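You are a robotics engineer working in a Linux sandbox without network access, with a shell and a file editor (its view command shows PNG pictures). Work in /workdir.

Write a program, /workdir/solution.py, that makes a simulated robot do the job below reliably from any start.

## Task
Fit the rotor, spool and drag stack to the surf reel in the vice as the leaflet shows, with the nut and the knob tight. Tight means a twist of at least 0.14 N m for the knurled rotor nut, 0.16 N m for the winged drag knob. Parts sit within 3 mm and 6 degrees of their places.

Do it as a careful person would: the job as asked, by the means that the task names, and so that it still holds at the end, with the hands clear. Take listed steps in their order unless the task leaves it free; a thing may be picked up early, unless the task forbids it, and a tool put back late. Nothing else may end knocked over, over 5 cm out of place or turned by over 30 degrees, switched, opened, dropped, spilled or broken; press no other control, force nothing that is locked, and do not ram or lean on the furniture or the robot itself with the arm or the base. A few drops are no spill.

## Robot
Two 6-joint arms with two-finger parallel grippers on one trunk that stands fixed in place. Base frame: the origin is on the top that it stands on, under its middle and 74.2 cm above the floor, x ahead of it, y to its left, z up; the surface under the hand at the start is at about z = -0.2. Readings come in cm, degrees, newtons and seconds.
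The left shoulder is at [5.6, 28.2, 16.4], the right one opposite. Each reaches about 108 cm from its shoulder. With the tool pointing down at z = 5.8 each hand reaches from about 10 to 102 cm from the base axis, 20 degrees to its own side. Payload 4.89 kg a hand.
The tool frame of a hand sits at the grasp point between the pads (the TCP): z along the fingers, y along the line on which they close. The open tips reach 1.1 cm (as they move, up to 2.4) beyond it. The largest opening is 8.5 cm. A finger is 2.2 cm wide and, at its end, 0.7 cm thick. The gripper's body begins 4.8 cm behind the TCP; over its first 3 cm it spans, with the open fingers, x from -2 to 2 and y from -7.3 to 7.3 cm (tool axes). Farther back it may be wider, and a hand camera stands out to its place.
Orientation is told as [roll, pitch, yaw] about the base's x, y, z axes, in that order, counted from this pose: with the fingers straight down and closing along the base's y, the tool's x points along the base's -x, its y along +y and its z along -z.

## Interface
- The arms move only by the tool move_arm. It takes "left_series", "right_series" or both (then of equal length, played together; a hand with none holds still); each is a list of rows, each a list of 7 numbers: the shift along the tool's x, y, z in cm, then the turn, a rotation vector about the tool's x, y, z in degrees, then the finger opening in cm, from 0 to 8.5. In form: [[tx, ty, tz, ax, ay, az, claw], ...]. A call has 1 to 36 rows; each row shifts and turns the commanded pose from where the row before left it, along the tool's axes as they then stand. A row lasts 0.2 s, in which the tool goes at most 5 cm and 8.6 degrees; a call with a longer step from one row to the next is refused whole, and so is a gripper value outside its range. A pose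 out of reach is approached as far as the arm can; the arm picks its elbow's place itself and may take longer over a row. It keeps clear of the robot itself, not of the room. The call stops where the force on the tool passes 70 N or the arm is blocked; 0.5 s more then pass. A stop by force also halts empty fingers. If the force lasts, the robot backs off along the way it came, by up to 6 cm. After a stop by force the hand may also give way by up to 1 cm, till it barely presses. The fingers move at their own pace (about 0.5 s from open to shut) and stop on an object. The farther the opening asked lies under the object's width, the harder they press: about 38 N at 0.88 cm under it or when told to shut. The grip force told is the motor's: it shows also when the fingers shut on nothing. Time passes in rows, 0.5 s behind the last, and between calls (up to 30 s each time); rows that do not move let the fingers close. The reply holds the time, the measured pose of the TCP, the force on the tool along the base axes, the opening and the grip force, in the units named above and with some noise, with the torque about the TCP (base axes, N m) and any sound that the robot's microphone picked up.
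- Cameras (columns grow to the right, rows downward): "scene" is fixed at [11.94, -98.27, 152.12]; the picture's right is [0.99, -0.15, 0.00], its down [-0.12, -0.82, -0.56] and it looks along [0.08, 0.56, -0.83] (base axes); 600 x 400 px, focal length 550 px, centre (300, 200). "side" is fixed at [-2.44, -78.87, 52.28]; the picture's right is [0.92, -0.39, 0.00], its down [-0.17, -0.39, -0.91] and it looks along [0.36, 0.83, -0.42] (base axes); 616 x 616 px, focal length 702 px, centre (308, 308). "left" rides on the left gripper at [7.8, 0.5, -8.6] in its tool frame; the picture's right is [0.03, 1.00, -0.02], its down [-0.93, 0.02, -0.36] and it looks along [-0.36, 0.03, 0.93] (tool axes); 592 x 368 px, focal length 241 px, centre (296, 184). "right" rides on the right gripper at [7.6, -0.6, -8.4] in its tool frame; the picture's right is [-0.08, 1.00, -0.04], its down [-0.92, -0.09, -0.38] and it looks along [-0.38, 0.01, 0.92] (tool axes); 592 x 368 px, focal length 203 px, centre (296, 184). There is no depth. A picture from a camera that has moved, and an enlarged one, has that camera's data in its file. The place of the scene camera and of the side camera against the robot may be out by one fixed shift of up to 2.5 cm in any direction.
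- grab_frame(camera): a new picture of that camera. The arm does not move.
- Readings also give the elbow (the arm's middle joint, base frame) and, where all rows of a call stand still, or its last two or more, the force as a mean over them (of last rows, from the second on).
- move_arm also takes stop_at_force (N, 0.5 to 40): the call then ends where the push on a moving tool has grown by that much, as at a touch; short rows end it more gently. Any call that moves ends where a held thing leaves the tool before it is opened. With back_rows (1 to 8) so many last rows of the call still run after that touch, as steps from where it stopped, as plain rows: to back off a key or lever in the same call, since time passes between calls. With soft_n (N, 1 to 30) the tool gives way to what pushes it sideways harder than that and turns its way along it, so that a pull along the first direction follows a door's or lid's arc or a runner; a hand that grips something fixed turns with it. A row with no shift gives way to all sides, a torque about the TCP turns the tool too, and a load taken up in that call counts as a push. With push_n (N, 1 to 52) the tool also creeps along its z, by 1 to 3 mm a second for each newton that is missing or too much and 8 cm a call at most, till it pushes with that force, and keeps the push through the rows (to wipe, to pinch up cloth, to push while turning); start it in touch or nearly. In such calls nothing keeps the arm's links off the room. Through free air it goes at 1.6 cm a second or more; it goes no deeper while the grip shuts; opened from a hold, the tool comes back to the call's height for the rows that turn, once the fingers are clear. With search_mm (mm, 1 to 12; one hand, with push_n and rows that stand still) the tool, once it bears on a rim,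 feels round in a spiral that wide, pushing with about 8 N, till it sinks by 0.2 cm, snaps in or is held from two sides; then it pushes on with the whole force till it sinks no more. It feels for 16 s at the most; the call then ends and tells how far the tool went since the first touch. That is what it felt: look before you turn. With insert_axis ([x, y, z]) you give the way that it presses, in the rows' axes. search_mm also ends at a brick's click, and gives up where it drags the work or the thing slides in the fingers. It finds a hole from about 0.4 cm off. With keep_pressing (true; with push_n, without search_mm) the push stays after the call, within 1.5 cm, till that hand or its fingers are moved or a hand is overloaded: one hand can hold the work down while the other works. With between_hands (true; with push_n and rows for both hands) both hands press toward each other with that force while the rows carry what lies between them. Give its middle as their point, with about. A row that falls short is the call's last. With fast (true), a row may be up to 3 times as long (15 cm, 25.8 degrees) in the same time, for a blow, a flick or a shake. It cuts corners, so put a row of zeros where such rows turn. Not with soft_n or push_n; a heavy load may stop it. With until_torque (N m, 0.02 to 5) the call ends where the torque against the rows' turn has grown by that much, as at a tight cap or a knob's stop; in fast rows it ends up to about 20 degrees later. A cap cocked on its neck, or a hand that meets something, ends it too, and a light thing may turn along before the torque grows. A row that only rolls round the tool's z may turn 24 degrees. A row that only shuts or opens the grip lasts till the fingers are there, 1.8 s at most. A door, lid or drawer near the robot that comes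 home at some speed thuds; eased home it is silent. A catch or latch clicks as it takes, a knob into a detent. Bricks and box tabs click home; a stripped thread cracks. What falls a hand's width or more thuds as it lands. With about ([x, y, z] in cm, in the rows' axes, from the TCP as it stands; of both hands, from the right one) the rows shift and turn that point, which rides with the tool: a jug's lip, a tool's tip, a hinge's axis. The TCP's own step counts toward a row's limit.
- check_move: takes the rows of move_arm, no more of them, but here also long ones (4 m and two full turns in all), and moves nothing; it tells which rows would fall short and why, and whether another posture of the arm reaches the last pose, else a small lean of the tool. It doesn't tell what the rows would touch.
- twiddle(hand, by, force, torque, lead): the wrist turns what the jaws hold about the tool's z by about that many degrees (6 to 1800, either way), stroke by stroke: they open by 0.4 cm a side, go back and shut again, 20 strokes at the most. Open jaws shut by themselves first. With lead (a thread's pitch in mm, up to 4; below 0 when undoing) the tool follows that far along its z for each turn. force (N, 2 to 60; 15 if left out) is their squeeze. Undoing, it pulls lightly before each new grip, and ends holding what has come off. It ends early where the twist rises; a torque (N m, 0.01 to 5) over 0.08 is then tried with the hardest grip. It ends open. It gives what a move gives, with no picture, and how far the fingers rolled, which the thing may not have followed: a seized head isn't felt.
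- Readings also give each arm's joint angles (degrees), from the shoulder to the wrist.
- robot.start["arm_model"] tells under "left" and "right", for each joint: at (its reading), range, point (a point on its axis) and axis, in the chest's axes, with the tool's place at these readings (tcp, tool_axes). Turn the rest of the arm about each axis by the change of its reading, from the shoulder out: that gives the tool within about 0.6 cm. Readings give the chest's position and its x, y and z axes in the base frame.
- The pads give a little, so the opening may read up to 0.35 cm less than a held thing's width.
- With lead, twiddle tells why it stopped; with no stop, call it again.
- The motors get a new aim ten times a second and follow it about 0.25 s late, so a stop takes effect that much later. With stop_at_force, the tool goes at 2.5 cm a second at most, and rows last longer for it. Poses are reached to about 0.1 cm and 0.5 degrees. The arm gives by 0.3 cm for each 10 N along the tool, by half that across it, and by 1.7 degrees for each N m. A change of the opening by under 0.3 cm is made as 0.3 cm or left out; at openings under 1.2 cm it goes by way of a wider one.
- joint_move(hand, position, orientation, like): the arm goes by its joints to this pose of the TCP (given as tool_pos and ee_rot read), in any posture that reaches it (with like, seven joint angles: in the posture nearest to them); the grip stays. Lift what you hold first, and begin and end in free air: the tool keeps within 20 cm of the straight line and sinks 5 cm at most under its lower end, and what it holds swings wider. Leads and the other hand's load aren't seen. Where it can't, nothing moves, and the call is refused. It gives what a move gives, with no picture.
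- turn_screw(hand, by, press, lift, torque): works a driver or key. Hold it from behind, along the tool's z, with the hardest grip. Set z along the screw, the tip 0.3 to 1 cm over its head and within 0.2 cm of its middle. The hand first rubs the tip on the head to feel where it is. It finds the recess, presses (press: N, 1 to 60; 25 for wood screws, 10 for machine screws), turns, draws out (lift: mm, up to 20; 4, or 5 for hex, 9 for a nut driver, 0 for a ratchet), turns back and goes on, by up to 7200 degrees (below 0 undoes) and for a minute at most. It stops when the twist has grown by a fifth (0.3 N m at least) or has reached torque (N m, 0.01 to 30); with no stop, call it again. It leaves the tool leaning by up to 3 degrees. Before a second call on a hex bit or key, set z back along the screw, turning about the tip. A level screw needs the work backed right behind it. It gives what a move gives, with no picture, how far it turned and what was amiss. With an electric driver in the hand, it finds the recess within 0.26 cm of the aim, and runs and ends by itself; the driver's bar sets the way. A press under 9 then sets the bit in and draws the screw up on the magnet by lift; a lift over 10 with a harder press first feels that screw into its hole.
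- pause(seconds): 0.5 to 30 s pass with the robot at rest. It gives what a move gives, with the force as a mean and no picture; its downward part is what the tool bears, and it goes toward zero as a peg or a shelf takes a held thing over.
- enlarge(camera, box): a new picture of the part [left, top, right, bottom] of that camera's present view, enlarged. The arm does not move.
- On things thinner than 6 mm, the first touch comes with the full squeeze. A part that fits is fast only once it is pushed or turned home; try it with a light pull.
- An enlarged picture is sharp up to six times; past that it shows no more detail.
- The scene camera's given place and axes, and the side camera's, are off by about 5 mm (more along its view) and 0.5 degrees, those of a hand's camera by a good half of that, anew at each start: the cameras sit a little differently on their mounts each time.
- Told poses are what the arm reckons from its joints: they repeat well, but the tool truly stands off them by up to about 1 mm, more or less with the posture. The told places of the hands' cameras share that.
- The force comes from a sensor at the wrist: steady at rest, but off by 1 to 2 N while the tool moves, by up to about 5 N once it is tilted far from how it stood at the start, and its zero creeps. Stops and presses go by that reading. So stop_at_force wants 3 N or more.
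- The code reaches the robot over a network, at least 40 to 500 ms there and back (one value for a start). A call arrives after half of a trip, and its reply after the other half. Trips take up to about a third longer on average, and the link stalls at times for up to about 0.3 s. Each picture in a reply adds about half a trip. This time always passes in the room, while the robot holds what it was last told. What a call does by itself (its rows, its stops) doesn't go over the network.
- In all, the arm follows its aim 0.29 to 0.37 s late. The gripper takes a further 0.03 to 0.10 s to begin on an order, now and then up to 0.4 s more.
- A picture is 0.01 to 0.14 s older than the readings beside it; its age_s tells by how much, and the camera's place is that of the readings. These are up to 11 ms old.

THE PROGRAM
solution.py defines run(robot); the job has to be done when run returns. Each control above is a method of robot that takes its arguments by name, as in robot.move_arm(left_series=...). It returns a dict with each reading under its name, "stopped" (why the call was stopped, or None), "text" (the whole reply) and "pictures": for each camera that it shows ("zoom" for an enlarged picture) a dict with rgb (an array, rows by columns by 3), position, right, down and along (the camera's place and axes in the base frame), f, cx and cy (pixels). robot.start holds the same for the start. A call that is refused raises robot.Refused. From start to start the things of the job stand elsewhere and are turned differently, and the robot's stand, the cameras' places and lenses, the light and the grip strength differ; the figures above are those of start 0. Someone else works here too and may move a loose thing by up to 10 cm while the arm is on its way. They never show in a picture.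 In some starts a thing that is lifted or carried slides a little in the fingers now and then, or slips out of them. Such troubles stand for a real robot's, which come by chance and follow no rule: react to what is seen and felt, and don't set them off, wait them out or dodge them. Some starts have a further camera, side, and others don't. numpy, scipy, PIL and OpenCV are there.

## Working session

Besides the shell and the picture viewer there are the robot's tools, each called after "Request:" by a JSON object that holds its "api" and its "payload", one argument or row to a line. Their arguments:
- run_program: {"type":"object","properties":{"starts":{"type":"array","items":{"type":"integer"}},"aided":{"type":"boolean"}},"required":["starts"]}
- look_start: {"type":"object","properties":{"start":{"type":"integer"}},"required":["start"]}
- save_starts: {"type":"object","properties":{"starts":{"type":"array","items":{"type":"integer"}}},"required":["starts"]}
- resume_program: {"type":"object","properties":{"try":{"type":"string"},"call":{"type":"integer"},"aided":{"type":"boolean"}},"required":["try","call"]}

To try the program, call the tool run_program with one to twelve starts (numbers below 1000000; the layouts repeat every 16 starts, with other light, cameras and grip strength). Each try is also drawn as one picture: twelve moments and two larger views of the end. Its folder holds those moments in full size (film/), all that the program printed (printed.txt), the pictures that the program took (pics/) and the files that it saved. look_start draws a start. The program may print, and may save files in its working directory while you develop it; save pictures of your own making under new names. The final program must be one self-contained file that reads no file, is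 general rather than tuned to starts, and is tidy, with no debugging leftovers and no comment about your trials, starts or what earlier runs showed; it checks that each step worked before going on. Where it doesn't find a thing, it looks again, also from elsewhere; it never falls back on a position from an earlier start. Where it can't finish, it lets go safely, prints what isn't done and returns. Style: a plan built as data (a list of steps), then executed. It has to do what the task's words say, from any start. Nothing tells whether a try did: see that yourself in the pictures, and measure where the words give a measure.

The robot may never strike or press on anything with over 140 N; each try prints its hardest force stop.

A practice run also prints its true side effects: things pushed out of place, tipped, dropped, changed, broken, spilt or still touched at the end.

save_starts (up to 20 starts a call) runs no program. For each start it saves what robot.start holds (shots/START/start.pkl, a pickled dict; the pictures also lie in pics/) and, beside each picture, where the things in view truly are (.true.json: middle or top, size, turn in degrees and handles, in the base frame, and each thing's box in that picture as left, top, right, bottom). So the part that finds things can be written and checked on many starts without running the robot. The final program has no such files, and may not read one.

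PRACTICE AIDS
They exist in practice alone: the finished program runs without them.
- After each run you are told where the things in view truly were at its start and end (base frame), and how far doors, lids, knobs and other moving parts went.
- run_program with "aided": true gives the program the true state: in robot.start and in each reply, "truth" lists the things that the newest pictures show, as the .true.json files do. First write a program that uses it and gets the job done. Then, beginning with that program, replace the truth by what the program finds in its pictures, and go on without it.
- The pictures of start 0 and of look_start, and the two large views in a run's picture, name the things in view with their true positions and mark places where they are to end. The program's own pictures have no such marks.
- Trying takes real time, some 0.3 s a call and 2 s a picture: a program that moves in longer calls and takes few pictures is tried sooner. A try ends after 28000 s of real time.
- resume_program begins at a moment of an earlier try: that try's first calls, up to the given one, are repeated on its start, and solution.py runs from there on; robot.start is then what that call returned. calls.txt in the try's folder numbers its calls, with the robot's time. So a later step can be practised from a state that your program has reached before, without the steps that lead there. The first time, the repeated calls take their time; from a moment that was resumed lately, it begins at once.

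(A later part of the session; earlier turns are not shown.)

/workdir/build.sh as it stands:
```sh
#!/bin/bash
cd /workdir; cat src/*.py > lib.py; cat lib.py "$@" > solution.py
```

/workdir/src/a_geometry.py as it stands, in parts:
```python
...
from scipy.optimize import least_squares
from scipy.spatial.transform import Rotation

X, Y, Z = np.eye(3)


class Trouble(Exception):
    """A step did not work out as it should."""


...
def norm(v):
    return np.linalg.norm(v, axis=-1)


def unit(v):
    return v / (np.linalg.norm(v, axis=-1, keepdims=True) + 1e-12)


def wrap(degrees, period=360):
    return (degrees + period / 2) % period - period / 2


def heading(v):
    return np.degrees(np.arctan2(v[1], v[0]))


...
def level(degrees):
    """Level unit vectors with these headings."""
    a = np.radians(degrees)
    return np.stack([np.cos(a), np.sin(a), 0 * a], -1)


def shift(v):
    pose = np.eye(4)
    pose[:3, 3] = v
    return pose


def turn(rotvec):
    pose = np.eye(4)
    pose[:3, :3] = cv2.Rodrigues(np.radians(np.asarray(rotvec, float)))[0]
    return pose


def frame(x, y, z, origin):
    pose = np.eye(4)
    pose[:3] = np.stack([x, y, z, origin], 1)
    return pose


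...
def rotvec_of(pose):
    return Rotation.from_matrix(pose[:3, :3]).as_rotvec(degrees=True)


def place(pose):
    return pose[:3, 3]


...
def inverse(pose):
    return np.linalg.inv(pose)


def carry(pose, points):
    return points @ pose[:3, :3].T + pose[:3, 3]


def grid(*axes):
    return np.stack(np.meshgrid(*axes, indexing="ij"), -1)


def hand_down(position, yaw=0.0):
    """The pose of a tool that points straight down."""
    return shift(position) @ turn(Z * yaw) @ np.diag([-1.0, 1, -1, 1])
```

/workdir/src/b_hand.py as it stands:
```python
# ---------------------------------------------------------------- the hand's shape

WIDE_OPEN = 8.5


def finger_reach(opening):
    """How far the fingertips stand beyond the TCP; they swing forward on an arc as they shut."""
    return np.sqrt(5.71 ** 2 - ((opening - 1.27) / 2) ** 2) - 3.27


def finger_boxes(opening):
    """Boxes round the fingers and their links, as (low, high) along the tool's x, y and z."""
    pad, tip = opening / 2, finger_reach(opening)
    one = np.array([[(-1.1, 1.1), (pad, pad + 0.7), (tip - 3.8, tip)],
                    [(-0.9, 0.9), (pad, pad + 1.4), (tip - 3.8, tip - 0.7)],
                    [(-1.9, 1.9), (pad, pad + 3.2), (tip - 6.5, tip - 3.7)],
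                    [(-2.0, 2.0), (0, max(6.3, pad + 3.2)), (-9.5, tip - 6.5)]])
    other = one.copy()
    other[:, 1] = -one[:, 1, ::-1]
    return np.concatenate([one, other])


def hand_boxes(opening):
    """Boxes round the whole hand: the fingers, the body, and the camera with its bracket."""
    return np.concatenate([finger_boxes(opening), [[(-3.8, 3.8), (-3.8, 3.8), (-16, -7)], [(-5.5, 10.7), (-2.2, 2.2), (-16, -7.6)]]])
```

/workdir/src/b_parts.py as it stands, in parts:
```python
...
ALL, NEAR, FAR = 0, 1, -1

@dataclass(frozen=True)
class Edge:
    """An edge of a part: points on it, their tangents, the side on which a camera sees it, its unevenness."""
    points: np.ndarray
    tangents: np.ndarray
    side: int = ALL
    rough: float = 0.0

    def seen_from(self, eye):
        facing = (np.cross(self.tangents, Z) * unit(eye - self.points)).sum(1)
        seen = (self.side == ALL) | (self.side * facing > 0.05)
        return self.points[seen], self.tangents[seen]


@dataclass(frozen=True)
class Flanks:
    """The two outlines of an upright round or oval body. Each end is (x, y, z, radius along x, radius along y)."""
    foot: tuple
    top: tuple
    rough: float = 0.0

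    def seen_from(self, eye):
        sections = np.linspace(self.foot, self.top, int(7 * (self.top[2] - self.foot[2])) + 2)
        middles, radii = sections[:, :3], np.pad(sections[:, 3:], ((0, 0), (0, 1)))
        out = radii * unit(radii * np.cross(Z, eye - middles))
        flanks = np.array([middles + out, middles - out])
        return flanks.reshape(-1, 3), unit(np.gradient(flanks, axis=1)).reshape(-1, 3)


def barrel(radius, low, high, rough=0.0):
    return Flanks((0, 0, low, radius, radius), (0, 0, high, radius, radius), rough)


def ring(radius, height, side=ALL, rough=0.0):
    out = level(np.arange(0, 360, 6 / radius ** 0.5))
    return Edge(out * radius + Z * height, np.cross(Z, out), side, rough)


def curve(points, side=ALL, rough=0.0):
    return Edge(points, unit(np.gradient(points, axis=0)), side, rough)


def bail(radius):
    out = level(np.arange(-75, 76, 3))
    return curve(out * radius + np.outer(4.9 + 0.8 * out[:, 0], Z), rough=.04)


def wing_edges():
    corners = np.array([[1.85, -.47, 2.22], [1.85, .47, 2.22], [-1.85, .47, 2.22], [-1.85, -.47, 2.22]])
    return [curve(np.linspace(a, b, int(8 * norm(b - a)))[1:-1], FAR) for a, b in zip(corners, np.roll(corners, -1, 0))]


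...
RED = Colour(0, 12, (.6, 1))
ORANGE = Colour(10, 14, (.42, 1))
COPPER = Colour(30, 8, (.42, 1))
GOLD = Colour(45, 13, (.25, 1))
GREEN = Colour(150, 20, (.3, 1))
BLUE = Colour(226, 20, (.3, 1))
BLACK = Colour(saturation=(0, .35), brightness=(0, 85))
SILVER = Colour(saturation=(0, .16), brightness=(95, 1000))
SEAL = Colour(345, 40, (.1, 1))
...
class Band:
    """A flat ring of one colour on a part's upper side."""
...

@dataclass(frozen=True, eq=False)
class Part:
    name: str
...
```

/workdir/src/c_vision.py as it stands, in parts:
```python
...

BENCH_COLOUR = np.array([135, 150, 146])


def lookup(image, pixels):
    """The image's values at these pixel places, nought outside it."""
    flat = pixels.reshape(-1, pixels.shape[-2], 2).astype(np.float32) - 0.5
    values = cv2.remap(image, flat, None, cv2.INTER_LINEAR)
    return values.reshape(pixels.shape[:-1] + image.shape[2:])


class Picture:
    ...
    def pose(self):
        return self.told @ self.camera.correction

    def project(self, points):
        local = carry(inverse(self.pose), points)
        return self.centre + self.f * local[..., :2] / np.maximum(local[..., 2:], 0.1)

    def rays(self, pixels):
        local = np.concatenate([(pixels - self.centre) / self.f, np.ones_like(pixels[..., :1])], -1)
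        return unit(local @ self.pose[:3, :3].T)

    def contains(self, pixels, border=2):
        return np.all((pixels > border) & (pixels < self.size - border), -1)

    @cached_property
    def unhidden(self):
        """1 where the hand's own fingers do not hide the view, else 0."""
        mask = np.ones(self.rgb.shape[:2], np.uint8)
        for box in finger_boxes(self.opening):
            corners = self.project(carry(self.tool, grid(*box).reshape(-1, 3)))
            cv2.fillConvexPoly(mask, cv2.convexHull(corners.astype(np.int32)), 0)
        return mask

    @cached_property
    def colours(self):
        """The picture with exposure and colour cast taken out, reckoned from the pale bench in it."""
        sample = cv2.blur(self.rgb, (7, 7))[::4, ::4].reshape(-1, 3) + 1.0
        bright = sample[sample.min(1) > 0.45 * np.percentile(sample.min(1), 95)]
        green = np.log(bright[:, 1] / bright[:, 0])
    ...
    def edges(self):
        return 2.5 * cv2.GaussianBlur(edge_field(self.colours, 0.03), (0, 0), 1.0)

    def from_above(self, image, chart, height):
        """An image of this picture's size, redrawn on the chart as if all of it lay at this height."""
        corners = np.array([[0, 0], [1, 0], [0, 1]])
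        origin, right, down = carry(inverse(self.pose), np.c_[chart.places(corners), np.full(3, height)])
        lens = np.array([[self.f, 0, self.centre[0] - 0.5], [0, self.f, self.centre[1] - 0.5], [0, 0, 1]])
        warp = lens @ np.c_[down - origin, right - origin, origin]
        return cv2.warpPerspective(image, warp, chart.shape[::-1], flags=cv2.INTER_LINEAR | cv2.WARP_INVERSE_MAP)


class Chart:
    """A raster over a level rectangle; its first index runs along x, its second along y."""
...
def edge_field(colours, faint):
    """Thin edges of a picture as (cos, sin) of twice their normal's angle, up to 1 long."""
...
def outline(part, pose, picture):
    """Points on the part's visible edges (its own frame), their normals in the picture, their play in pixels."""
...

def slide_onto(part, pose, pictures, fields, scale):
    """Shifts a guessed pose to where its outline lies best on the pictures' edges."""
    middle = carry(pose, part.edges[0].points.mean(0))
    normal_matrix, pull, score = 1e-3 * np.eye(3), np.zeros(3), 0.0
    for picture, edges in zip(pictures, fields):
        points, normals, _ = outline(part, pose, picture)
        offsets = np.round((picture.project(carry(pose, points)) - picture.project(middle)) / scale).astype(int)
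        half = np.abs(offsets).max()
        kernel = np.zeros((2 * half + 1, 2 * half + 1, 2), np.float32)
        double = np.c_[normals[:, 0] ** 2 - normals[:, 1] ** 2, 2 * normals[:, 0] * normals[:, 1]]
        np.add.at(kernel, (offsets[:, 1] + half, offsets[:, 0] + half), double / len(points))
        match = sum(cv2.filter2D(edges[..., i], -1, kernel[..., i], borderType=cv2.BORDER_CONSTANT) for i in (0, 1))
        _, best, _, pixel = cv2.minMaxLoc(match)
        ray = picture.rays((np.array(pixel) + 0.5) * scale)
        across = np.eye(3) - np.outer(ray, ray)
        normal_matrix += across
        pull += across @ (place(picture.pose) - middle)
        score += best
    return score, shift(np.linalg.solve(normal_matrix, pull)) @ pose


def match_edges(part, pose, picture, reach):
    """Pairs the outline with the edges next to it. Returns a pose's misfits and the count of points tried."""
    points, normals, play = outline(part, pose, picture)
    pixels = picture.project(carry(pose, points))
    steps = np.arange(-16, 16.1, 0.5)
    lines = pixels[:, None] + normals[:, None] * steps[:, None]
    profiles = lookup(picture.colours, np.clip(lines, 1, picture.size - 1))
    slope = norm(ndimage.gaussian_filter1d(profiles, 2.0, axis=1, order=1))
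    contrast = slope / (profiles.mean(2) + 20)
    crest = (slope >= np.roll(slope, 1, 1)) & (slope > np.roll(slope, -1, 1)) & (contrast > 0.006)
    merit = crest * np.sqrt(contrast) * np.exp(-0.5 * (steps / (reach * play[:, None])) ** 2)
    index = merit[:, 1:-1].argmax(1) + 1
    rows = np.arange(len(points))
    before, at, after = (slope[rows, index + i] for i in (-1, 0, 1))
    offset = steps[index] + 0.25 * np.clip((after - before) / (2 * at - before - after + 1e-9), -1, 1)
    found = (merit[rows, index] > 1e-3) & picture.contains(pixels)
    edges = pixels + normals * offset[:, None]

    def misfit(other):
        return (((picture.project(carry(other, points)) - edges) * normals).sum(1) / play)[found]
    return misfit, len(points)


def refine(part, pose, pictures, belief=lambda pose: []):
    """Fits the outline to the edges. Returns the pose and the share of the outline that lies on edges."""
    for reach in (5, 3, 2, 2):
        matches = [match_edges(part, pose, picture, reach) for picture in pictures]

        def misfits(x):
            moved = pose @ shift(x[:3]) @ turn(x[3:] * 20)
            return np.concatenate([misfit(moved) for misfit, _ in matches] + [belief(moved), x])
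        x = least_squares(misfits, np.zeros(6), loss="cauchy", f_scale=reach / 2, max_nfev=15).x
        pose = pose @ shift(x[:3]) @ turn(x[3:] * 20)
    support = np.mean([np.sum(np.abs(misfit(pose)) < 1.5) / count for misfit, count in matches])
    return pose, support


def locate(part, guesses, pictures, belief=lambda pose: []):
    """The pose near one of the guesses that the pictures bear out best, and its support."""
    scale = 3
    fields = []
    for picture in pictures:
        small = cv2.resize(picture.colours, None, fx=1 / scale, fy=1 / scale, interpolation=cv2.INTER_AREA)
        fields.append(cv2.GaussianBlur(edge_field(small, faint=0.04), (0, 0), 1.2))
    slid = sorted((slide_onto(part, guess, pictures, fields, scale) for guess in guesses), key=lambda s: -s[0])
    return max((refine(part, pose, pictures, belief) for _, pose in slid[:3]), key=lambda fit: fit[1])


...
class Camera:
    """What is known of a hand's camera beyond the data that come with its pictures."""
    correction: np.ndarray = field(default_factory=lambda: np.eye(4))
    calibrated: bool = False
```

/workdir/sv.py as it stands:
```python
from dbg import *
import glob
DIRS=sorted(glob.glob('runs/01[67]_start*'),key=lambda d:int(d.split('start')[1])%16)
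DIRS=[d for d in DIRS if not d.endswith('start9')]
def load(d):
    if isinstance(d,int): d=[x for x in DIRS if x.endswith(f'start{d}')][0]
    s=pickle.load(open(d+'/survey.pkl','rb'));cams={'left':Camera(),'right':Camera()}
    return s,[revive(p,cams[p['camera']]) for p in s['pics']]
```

View /workdir/m.png

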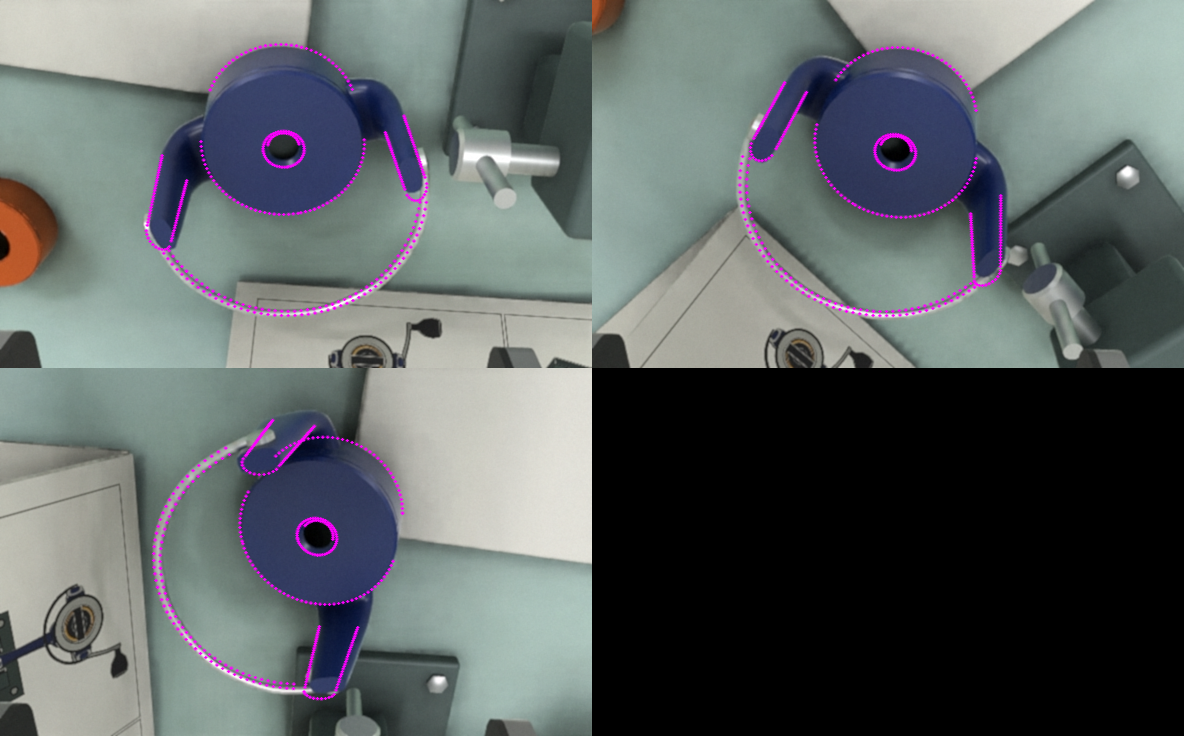

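```bash
cd /workdir && mkdir -p old && cp -r src old/src1 && rm src/b_hand.py && cat > src/b1_shapes.py <<'EOF'
# ---------------------------------------------------------------- shapes, as rows of balls (x, y, z, radius)

def balls(points, radius):
    points = np.reshape(points, (-1, 3))
    return np.c_[points, np.full(len(points), radius)]


def rod(start, end, radius):
    return balls(np.linspace(start, end, int(norm(np.subtract(end, start)) / (0.7 * radius)) + 2), radius)


def block(*bounds, ball=0.3):
    points = grid(*(np.linspace(low + ball, high - ball, int((high - low) / (2.5 * ball)) + 1) for low, high in bounds))
    surface = np.ones(points.shape[:3], bool)
    surface[1:-1, 1:-1, :-1] = False
    return balls(points[surface], ball)


def drum(radius, low, high):
    ball = min(0.4, (high - low) / 2)
    rim = level(np.arange(0, 360, 35 / radius)) * (radius - ball)
    return balls([rim + Z * z for z in np.linspace(low + ball, high - ball, int(high - low) + 2)], ball)


def moved(pose, shape):
    return np.c_[carry(pose, shape[:, :3]), shape[:, 3]]


def bounds_of(shape):
    return np.c_[(shape[:, :3] - shape[:, 3:]).min(0), (shape[:, :3] + shape[:, 3:]).max(0)]


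def gap_between(shape, other):
    return np.min(cdist(shape[:, :3], other[:, :3]) - shape[:, 3:] - other[:, 3], initial=AMPLE)


def gap_to_boxes(boxes, pose, shape):
    """The least gap between a shape and boxes that stand at this pose, each (low, high) along x, y and z."""
    local = moved(inverse(pose), shape)
    beyond = np.maximum(boxes[..., 0].min(0) - local[:, :3], local[:, :3] - boxes[..., 1].max(0))
    local = local[beyond.max(1) - local[:, 3] < AMPLE]
    outside = np.abs(local[:, None, :3] - boxes.mean(2)) - np.ptp(boxes, axis=2) / 2
    return np.min(norm(np.maximum(outside, 0)) + np.minimum(outside.max(2), 0) - local[:, 3:], initial=AMPLE)


def finger_reach(opening):
    """How far the fingertips stand beyond the TCP; they swing forward on an arc as they shut."""
    return np.sqrt(5.71 ** 2 - ((opening - 1.27) / 2) ** 2) - 3.27


def finger_boxes(opening):
    """Boxes round the fingers and their links, in the tool's frame."""
    pad, tip = opening / 2, finger_reach(opening)
    one = np.array([[(-1.1, 1.1), (pad, pad + 0.7), (tip - 3.8, tip)],
                    [(-0.9, 0.9), (pad, pad + 1.4), (tip - 4.2, tip - 0.7)],
                    [(-1.9, 1.9), (pad, pad + 3.2), (tip - 6.5, tip - 4.2)],
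                    [(-2.0, 2.0), (0, max(6.3, pad + 3.2)), (-9.5, tip - 6.5)]])
    other = one.copy()
    other[:, 1] = -one[:, 1, ::-1]
    return np.concatenate([one, other])


def hand_boxes(opening):
    """Boxes round the whole hand: the fingers, the body, and the camera with its bracket."""
    body, camera = [(-3.8, 3.8), (-3.8, 3.8), (-16, -8)], [(-5.5, 10.7), (-2.2, 2.2), (-14, -7.6)]
    return np.concatenate([finger_boxes(opening), [body, camera]])


EOF
python - <<'EOF'
s=open('src/a_geometry.py').read()
s=s.replace("from scipy.spatial.transform","from scipy.spatial.distance import cdist\nfrom scipy.spatial.transform")
s=s.replace("X, Y, Z = np.eye(3)\n",'''X, Y, Z = np.eye(3)
WIDE_OPEN = 8.5
AMPLE = 4.0   # a gap beyond which more room is of no use
ROOMY = 2.2   # the gap that a hand keeps while it moves fast
TOUCH = 4.5   # the force (N) at which a careful move stops
''')
open('src/a_geometry.py','w').write(s)
s=open('src/b_parts.py').read()
a=s.index('@dataclass(frozen=True, eq=False)\nclass Part')
s=s[:a]+'''@dataclass(frozen=True)
class Grip:
    """A way to hold a part: its width there, the heights between which the fingertips end, the hand's turns."""
    width: float
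    low: float
    high: float
    yaws: tuple = tuple(range(0, 360, 15))
    aside: float = 0.0
    demerit: float = 0.0

    def tool(self, yaw, tilt, floor):
        """The tool's pose in the part's frame, or None if the fingertips cannot get low enough above this floor."""
        ahead = np.clip(tilt / 40, -0.5, 0.5)
        height = max(self.low, floor + (1.1 - abs(ahead)) * abs(np.sin(np.radians(tilt))))
        if height > self.high:
            return None
        return hand_down([0, self.aside, height], yaw) @ turn(Y * tilt) @ shift([ahead, 0, -finger_reach(self.width)])


@dataclass(frozen=True, eq=False)
class Part:
    name: str
    radius: float
    height: float
    edges: tuple
    bands: tuple = ()
    grips: tuple = ()
    shape: np.ndarray = None
    yaws: tuple = (0,)   # the turns about its bore in which it looks different

    @cached_property
    def body(self):
        return drum(self.radius, 0, self.height) if self.shape is None else self.shape

    def middle(self, pose):
        return carry(pose, Z * self.height / 2)


def drag_disc(name, colour):
    return Part(name, 1.65, .15, (ring(1.65, .14, FAR), ring(1.65, .01, NEAR), ring(.35, .12, NEAR)),
                (Band(.35, 1.65, .15, colour),), (Grip(3.28, -.25, .05),))


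BEARING = Part(
    "pinion bearing", 1.1, .8,
    (ring(.93, .81), ring(.70, .81), ring(1.08, .8, FAR), ring(1.1, .02, NEAR)),
    (Band(.93, 1.1, .8, SILVER), Band(.7, .93, .8, SEAL), Band(.52, .7, .8, SILVER)), (Grip(2.2, .25, .55),))
CLUTCH = Part(
    "roller clutch", 1.4, 1.55,
    (ring(1.34, 1.2, FAR, .05), ring(1.23, 1.2, rough=.02), ring(.75, 1.54, FAR), ring(.75, 1.2, NEAR),
     ring(.54, 1.49, NEAR), ring(1.34, 0, NEAR, .05)),
    (Band(.75, 1.34, 1.2, SILVER), Band(.54, .75, 1.5, GOLD)), (Grip(2.72, .45, .8),))
HOOD = Part(
    "clutch hood", 1.9, 1.85,
    (ring(1.9, 1.81), ring(.8, 1.8, NEAR), ring(1.9, .03, NEAR), barrel(1.9, .1, 1.7)),
    (Band(.8, 1.9, 1.8, ORANGE),), (Grip(3.8, .9, 1.3),))
ROTOR = Part(
    "surf reel rotor", 4.3, 5.8,
    (ring(2.7, 2.12, FAR), ring(2.7, 0, NEAR), ring(.53, 2.05, NEAR), ring(.68, 2.2), bail(4.08), bail(4.28),
     *rotor_arm(3.8), *rotor_arm(-3.8)),
    (Band(.58, 2.7, 2.2, BLUE),), (Grip(.89, 4, 4.5, (0, 180), 3.9), Grip(.89, 4, 4.5, (0, 180), -3.9)),
    np.concatenate([drum(2.7, 0, 2.2), rod((0, 3.8, 1), (0, 3.8, 5.3), .6), rod((0, -3.8, 1), (0, -3.8, 5.3), .6),
                    balls(bail(4.18).points, .15)]), tuple(range(0, 360, 10)))
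NUT = Part(
    "knurled rotor nut", 1.1, 1.4,
    (ring(1.08, 1.4, rough=.03), ring(.65, 1.4), ring(1.08, 0, NEAR, .03), barrel(1.09, .1, 1.3)),
    (Band(.58, 1.08, 1.4, GOLD),), (Grip(2.2, .5, 1),))
CLICK = Part(
    "click wheel", 1.1, .8,
    (ring(1.05, .8, rough=.06), ring(.455, .8), ring(1.07, 0, NEAR, .06)),
    (Band(.42, 1.03, .8, GREEN),), (Grip(2.2, .2, .55),))
SPOOL = Part(
    "surf reel spool", 3.05, 4.35,
    (ring(2.98, 4.22), ring(1.86, 4.35), ring(3.05, 0, NEAR), ring(.31, 2.34)),
    (Band(1.86, 2.98, 4.3, SILVER),), (Grip(5.9, 3.4, 3.8),))
CARBON = drag_disc("carbon drag disc", BLACK)
STEEL = drag_disc("steel drag disc", SILVER)
BRONZE = drag_disc("bronze drag disc", COPPER)
PLATE = Part(
    "pressure plate", 1.65, .6,
    (ring(1.65, .2, FAR), ring(1.63, .02, NEAR), ring(.9, .6, NEAR), ring(.34, .54, NEAR)),
    (Band(.35, 1.65, .3, RED),), (Grip(3.28, -.2, .1),))
KNOB = Part(
    "winged drag knob", 2.1, 2.3,
    (ring(1.81, .95), ring(1.54, .95), ring(2.1, .79, FAR), ring(2.09, .62, NEAR), *rectangle(1.85, .47, 2.22, FAR)),
    (Band(1.81, 2.1, .9, BLACK), Band(1.5, 1.81, .95, GOLD)),
    (Grip(.98, 1.25, 1.8, (0, 180)), Grip(3.7, 1.25, 1.8, (90, 270), demerit=.4), Grip(4.2, .35, .55, demerit=.8)),
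    yaws=tuple(range(0, 180, 10)))

# The reel's frame has its origin at the tip of the shaft and x towards the vice.
SHAFT_HEIGHT = 16.6
SHAFT = Part("shaft", 1.9, 0, (ring(1.9, -7.6), ring(1.22, -7.6, NEAR), barrel(.5, -7.2, -5.3), barrel(.3, -3.6, -1.1),
                               ring(.3, -.18, FAR, .02)))
VICE = Part("vice", 0, 0, tuple(rectangle(3.6, 4.4, 0, ALL)))
VICE_PLATE = shift([10.6, 0, .6 - SHAFT_HEIGHT])
REEL_MARKS = ((BLUE, 0, -10.6), (BLUE, 1.5, -10.6), (BLUE, 4.5, -10.3), (BLUE, 6, -9.8), (BLUE, 7.5, -9.3),
              (GOLD, 0, -6.3), (GOLD, 0, -4.8))   # colour, x, z
REEL_SHAPE = moved(shift(-Z * SHAFT_HEIGHT), np.concatenate([
    rod((0, 0, 3.4), (1.2, 0, 3.4), 2.4), rod((0, 0, 5.2), (1.2, 0, 5.2), 2.4), drum(2, 6.5, 9),      # body
    rod((3, 0, 5.6), (9.5, 0, 7.7), .7), rod((9.5, 0, 7), (9.5, 0, 10.6), .8),                          # stem, foot
    rod((1, -2.4, 4.5), (1, 4.2, 4.5), .6), rod((1, 4, 4.5), (-4.6, 4.8, 4.5), .4),                     # crank
    rod((-4.6, 6.2, 4.5), (-4.6, 7.2, 4.5), 1.3),                                                       # its knob
    block((7, 14.2), (-4.4, 4.4), (0, .8)), block((8.3, 12.8), (-2.8, 2.8), (.8, 9.2)),                 # vice
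    rod((12, -3, 6), (12, -6, 6), .7), rod((12, -6, 3), (12, -6, 9), .4)]))                             # its screw


'''
a=s.index('def wing_edges');b=s.index('@dataclass(frozen=True)\nclass Colour')
s=s[:a]+'''def rotor_arm(y):
    end = level(np.arange(0, 360, 15)) * [.52, .3, 0] + [0, y, 5.74]
    return Flanks((0, y, 2, .74, .36), (0, y, 5.6, .52, .3)), curve(end, FAR)


def rectangle(x, y, z, side):
    corners = np.array([[x, -y, z], [x, y, z], [-x, y, z], [-x, -y, z]])
    return [curve(np.linspace(a, b, int(8 * norm(b - a)))[1:-1], side) for a, b in zip(corners, np.roll(corners, -1, 0))]


'''+s[b:]
open('src/b2_parts.py','w').write(s)
import os;os.remove('src/b_parts.py')

s=open('src/c_vision.py').read()
a=s.index('def slide_onto');b=s.index('def match_edges')
s=s[:a]+'''def doubled(normals):
    return np.stack([normals[..., 0] ** 2 - normals[..., 1] ** 2, 2 * normals[..., 0] * normals[..., 1]], -1)


def correlate(image, kernel):
    image, kernel = np.atleast_3d(image, kernel.astype(np.float32))
    return sum(cv2.filter2D(image[..., i], -1, kernel[..., i], borderType=cv2.BORDER_CONSTANT)
               for i in range(image.shape[2]))


def slide_onto(part, pose, shifts, pictures):
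    """Picks the shift of a guessed pose by which its outline lies best on the edges. Returns score and pose."""
    middle = carry(pose, part.edges[0].points.mean(0))
    scores = 0
    for picture in pictures:
        points, normals, _ = outline(part, pose, picture)
        offsets = np.round((picture.project(carry(pose, points)) - picture.project(middle)) / COARSE).astype(int)
        half = np.abs(offsets).max()
        kernel = np.zeros((2 * half + 1, 2 * half + 1, 2))
        np.add.at(kernel, (offsets[:, 1] + half, offsets[:, 0] + half), doubled(normals) / len(points))
        scores += lookup(correlate(picture.coarse_edges, kernel), picture.project(middle + shifts) / COARSE)
    return scores.max(), shift(shifts.reshape(-1, 3)[scores.argmax()]) @ pose


'''+s[b:]
s=s.replace('''    found = (merit[rows, index] > 1e-3) & picture.contains(pixels)
''','''    shown = picture.shows(pixels)
    found = (merit[rows, index] > 1e-3) & shown
''').replace("return misfit, len(points)","return misfit, max(shown.sum(), len(points) / 3)")
s=s.replace('''    def contains(self, pixels, border=2):
        return np.all((pixels > border) & (pixels < self.size - border), -1)
''','''    def shows(self, pixels):
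        return lookup(self.unhidden, pixels) > 0

    def mask(self, shape, point):
        """Marks as hidden what this shape covers in front of the point."""
        depths = carry(inverse(self.pose), shape[:, :3])[:, 2]
        ahead = (depths > shape[:, 3] + 3) & (depths < carry(inverse(self.pose), point)[2] - 1.5)
        for pixel, radius in zip(self.project(shape[ahead, :3]), self.f * (shape[ahead, 3] + 0.1) / depths[ahead]):
            cv2.circle(self.unhidden, pixel.astype(int).tolist(), int(radius), 0, -1)
''').replace("1 where the hand's own fingers do not hide the view, else 0.","0 where the hand's own fingers or other known things hide the view, else 1.")
s=s.replace('''    def from_above(self''','''    @cached_property
    def coarse_edges(self):
        small = cv2.resize(self.colours, None, fx=1 / COARSE, fy=1 / COARSE, interpolation=cv2.INTER_AREA)
        shown = cv2.resize(self.unhidden, small.shape[1::-1])[..., None]
        return cv2.GaussianBlur(edge_field(small, 0.03) * shown, (0, 0), 1.2)

    def from_above(self''').replace("BENCH_COLOUR = np.array([135, 150, 146])\n","BENCH_COLOUR = np.array([135, 150, 146])\nCOARSE = 2   # by how much a picture is shrunk for a wide search\n")
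a=s.index('def locate(');b=s.index('@dataclass\nclass Camera')
s=s[:a]+'''def locate(part, guesses, shifts, pictures, belief=lambda pose: []):
    """Of the guesses, each with any of the shifts, the pose that the pictures bear out best, and its support."""
    slid = sorted((slide_onto(part, guess, shifts, pictures) for guess in guesses), key=lambda fit: -fit[0])
    return max((refine(part, pose, pictures, belief) for _, pose in slid[:4]), key=lambda fit: fit[1])


def within(*reach, step=0.07):
    """A lattice of shifts that go this far either way along x, y and z."""
    return grid(*(np.linspace(-r, r, 2 * int(r / step) + 1) for r in reach))


def near(expected, spread, axes=np.eye(4)):
    """The belief that a pose is as expected, give or take a spread along and about each of these axes."""
    def belief(pose):
        change = inverse(axes) @ pose @ inverse(expected) @ axes
        return np.r_[place(change), rotvec_of(change)] / spread
    return belief


def likeness(part, pose, picture):
    """How well the colours at this pose are the part's, from 0 to 1."""
    shares = []
    for band in part.bands:
        radii = np.linspace(band.inner, band.outer, 5)[1:-1, None, None]
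        pixels = picture.project(carry(pose, level(np.arange(0, 360, 10)) * radii + Z * band.height))
        shown = picture.shows(pixels)
        shares.append(np.sum(lookup(band.colour.likeness(picture.hsv), pixels) * shown) / (shown.sum() + 1))
    return np.prod(shares) ** (1 / len(shares))


def sightings(part, picture, ground):
    """Places where a picture from straight above shows rings and colours like the part's, as (x, y, score)."""
    depth = place(picture.pose)[2] - ground - part.bands[0].height
    scale = picture.f / depth
    half = int(max(band.outer for band in part.bands) * scale) + 2
    offsets = grid(*[np.arange(-half, half + 1.0)] * 2)[..., ::-1]
    radii = {radius for band in part.bands for radius in (band.inner, band.outer)}
    rings = sum(np.clip(1 - np.abs(norm(offsets) - radius * scale), 0, 1) / radius ** 0.5 for radius in radii)
    score = correlate(picture.edges, doubled(unit(offsets)) * rings[..., None] / rings.sum())
    for band in part.bands:
        width = max((band.outer - band.inner) / 2, 0.8 / scale)
        area = np.clip(1 - np.abs(norm(offsets) / scale - (band.inner + band.outer) / 2) / width, 0, 1)
        share = correlate(band.colour.likeness(picture.hsv) * picture.unhidden, area / area.sum())
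        score *= np.maximum(share, 0) ** (1 / len(part.bands))
    peaks = (score > 0.2) & (score == ndimage.maximum_filter(score, 2 * half))
    rays = picture.rays(np.argwhere(peaks)[:, ::-1] + 0.5)
    return np.c_[place(picture.pose)[:2] - rays[:, :2] / rays[:, 2:] * depth, score[peaks]]


'''+s[b:].replace("    calibrated: bool = False\n","")
s=s.replace('''            moved = pose @ shift(x[:3]) @ turn(x[3:] * 20)
            return np.concatenate([misfit(moved) for misfit, _ in matches] + [belief(moved), x])
        x = least_squares(misfits, np.zeros(6), loss="cauchy", f_scale=reach / 2, max_nfev=15).x
''','''            other = pose @ shift(x[:3]) @ turn(x[3:] * 20)
            return np.concatenate([tamed(misfit(other), reach / 2) for misfit, _ in matches] + [belief(other), x])
        x = least_squares(misfits, np.zeros(6), max_nfev=12).x
''').replace('''def refine(''','''def tamed(misfits, scale):
    """Misfits with the large ones cut down, so that stray edges weigh little."""
    return scale * np.sign(misfits) * np.sqrt(np.log1p((misfits / scale) ** 2))


def refine(''')
open('src/c_vision.py','w').write(s)
EOF
cat > src/d_bench.py <<'EOF'
# ---------------------------------------------------------------- the workplace

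BOARD = 0.8          # the thickness of a parts board, and the height of the posts on it
LEAFLET_SLOPE = 1.9
LEAFLET_HEIGHT = 27.0
WORK_RADIUS = 58.0   # what lies farther from the reel belongs to another job


class Bench:
    """What the pictures from above have shown of the workplace, and what has been done there since."""

    def __init__(self, parts):
        self.loose = list(parts)
        self.fitted = []
        self.pictures = []
        self.sightings = {part: np.empty((0, 3)) for part in parts}
        self.reel = None
        self.height = 0.0
        self.chart = Chart((-20, -90), (95, 110), 0.5)
        self.bare = np.zeros(self.chart.shape, bool)
        self.walls = np.empty((0, 3))
        self.backdrop = balls([], 0)

    def find_reel(self):
        """Finds the reel roughly, as the place where the pictures agree on the colours of its body, stem and pinion."""
        chart = Chart((5, -50), (70, 60), 0.25)
        shares = []
        for colour, _, z in REEL_MARKS:
            seen = sum(p.from_above(np.dstack([colour.likeness(p.hsv) * p.unhidden, p.unhidden]), chart, SHAFT_HEIGHT + z)
                       for p in self.pictures)
            shares.append(np.sqrt(cv2.GaussianBlur(seen[..., 0] / np.maximum(seen[..., 1], 1), (0, 0), 1.2)))
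        yaws = np.arange(-180, 180, 4)
        scores = np.array([np.mean([ndimage.shift(share, -level(yaw)[:2] * x / chart.cell, order=0)
                                    for share, (_, x, _) in zip(shares, REEL_MARKS)], axis=0) for yaw in yaws])
        if scores.max() < 0.7:
            raise Trouble("the reel is not to be seen")
        best = np.unravel_index(scores.argmax(), scores.shape)
        self.reel = shift([*chart.places(best[1:]), SHAFT_HEIGHT]) @ turn(Z * yaws[best[0]])

    def fix_reel(self, tip):
        """Takes the measured tip of the shaft, and finds the reel's exact heading by the edges of the vice."""
        def fit(pose):
            total = 0.0
            for picture in self.pictures:
                points, normals, _ = outline(VICE, pose @ VICE_PLATE, picture)
                total += np.sum(lookup(picture.edges, picture.project(carry(pose @ VICE_PLATE, points))) * doubled(normals))
            return total
        yaws = heading(self.reel[:3, 0]) + np.arange(-12, 12, 0.25)
        self.reel = max((shift(tip) @ turn(Z * yaw) for yaw in yaws), key=fit)
        self.height = tip[2] - SHAFT_HEIGHT

    def map_surroundings(self):
        """Finds the bare bench. Walls may stand at its sides and back, and leaflets rise behind the last of it."""
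        layers = np.array([p.from_above(np.dstack([cv2.GaussianBlur(p.colours, (0, 0), 1.2), p.unhidden]),
                                        self.chart, self.height) for p in self.pictures])
        hidden = np.repeat(layers[..., 3:] < 0.99, 3, axis=-1)
        mosaic = np.ma.median(np.ma.array(layers[..., :3], mask=hidden), axis=0).filled(0)
        red, green, blue = np.moveaxis(np.log((mosaic + 1) / BENCH_COLOUR), -1, 0)
        bare = (np.abs(green - red - 0.02) < 0.065) & (np.abs(green - blue) < 0.07) & (np.abs(green + 0.15) < 0.55)
        patches = ndimage.label(ndimage.binary_opening(bare, np.ones((7, 7))))[0]
        self.bare = (patches > 0) & (np.bincount(patches.ravel())[patches] > 400)
        if not self.bare.any():
            raise Trouble("the bench is not to be seen")

        places = self.chart.places(np.argwhere(self.bare))
        outward = level(wrap(cv2.minAreaRect(places.astype(np.float32))[2], 90) + np.array([-90, 0, 90]))[:, :2]
        self.walls = np.c_[outward, (places @ outward.T).max(0)]

        cells = self.chart.places(grid(*map(np.arange, self.chart.shape)))
        last = ndimage.grey_closing(np.where(self.bare, cells[..., 0], -99).max(0), 56)
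        foot = np.c_[last + 0.5, cells[0, :, 1], 0 * last + self.height][last > 0][::4]
        rises = np.arange(0, LEAFLET_HEIGHT + 1, 1.5)
        self.backdrop = balls([foot + [rise / LEAFLET_SLOPE, 0, rise] for rise in rises], 0.8)

    def note(self, picture):
        """Adds the parts that a picture from above seems to show."""
        picture.mask(np.concatenate([moved(self.reel, REEL_SHAPE), *self.fitted]), place(self.reel) - Z * 12)
        for part in set(self.loose):
            seen = sightings(part, picture, self.height + BOARD)
            inside = np.all(seen[:, :2] @ self.walls[:, :2].T < self.walls[:, 2], axis=1)
            seen = seen[inside & (norm(seen[:, :2] - place(self.reel)[:2]) < WORK_RADIUS)]
            self.sightings[part] = np.concatenate([self.sightings[part], seen])

    def forget(self, spot, radius, parts=None):
        for part in parts or self.sightings:
            self.sightings[part] = self.sightings[part][norm(self.sightings[part][:, :2] - spot[:2]) > radius]

    def leads(self, part, least):
        """The spots at which the part was sighted with at least this merit, the best first."""
        seen, leads = self.sightings[part][np.argsort(-self.sightings[part][:, 2])], []
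        while len(seen):
            same = norm(seen[:, :2] - seen[0, :2]) < 1.5
            merit = np.r_[seen[same, 2], 0, 0][:3] @ [0.6, 0.25, 0.15]
            leads.append((merit, np.r_[seen[0, :2], self.height + BOARD]))
            seen = seen[~same]
        return [spot for merit, spot in sorted(leads, key=lambda lead: -lead[0]) if merit >= least]

    def all_sighted(self):
        return all(len(self.leads(part, 0.5)) >= self.loose.count(part) for part in self.loose)

    def obstacles(self, without=None):
        """All that stands on the bench, but for the part or the shaft at the given spot."""
        if self.reel is None:
            return self.backdrop
        things = [(place(self.reel), rod(-Z * 7.6, -Z * 0.3, 0.5))]
        for part in set(self.loose):
            top = part.height + BOARD * (part.height < BOARD)
            things += [(spot, drum(part.radius, -BOARD, top)) for spot in self.leads(part, 0.3)[:self.loose.count(part)]]
        shapes = [moved(shift(spot), shape) for spot, shape in things if without is None or norm((spot - without)[:2]) > 2]
        return np.concatenate([self.backdrop, moved(self.reel, REEL_SHAPE), *self.fitted, *shapes])


EOF
./build.sh; cat > t10.py <<'EOF'
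from sv import *
ALLP=[BEARING,CLUTCH,HOOD,ROTOR,NUT,CLICK,SPOOL,CARBON,STEEL,CARBON,BRONZE,CARBON,PLATE,KNOB]
s,P=load(7);b=Bench(ALLP);b.pictures=P
for f in (b.find_reel,b.map_surroundings,lambda:b.fix_reel(place(b.reel)),lambda:[b.note(p) for p in P],b.obstacles):
    t=time.time();r=f();print(time.time()-t)
print(b.reel,b.walls,r.shape,b.all_sighted())
EOF
python t10.py
```

```text
1.037745475769043
0.22269272804260254
0.6829667091369629
5.908837556838989
0.00704646110534668
[[ 0.9965655  -0.08280821  0.         25.25      ]
 [ 0.08280821  0.9965655   0.         -4.25      ]
 [ 0.          0.          1.         16.6       ]
 [ 0.          0.          0.          1.        ]] [[ 8.30454824e-02 -9.96545758e-01  8.93154137e+01]
 [ 9.96545758e-01  8.30454824e-02  6.77651117e+01]
 [-8.30454824e-02  9.96545758e-01  5.36889026e+01]] (3410, 4) False
```

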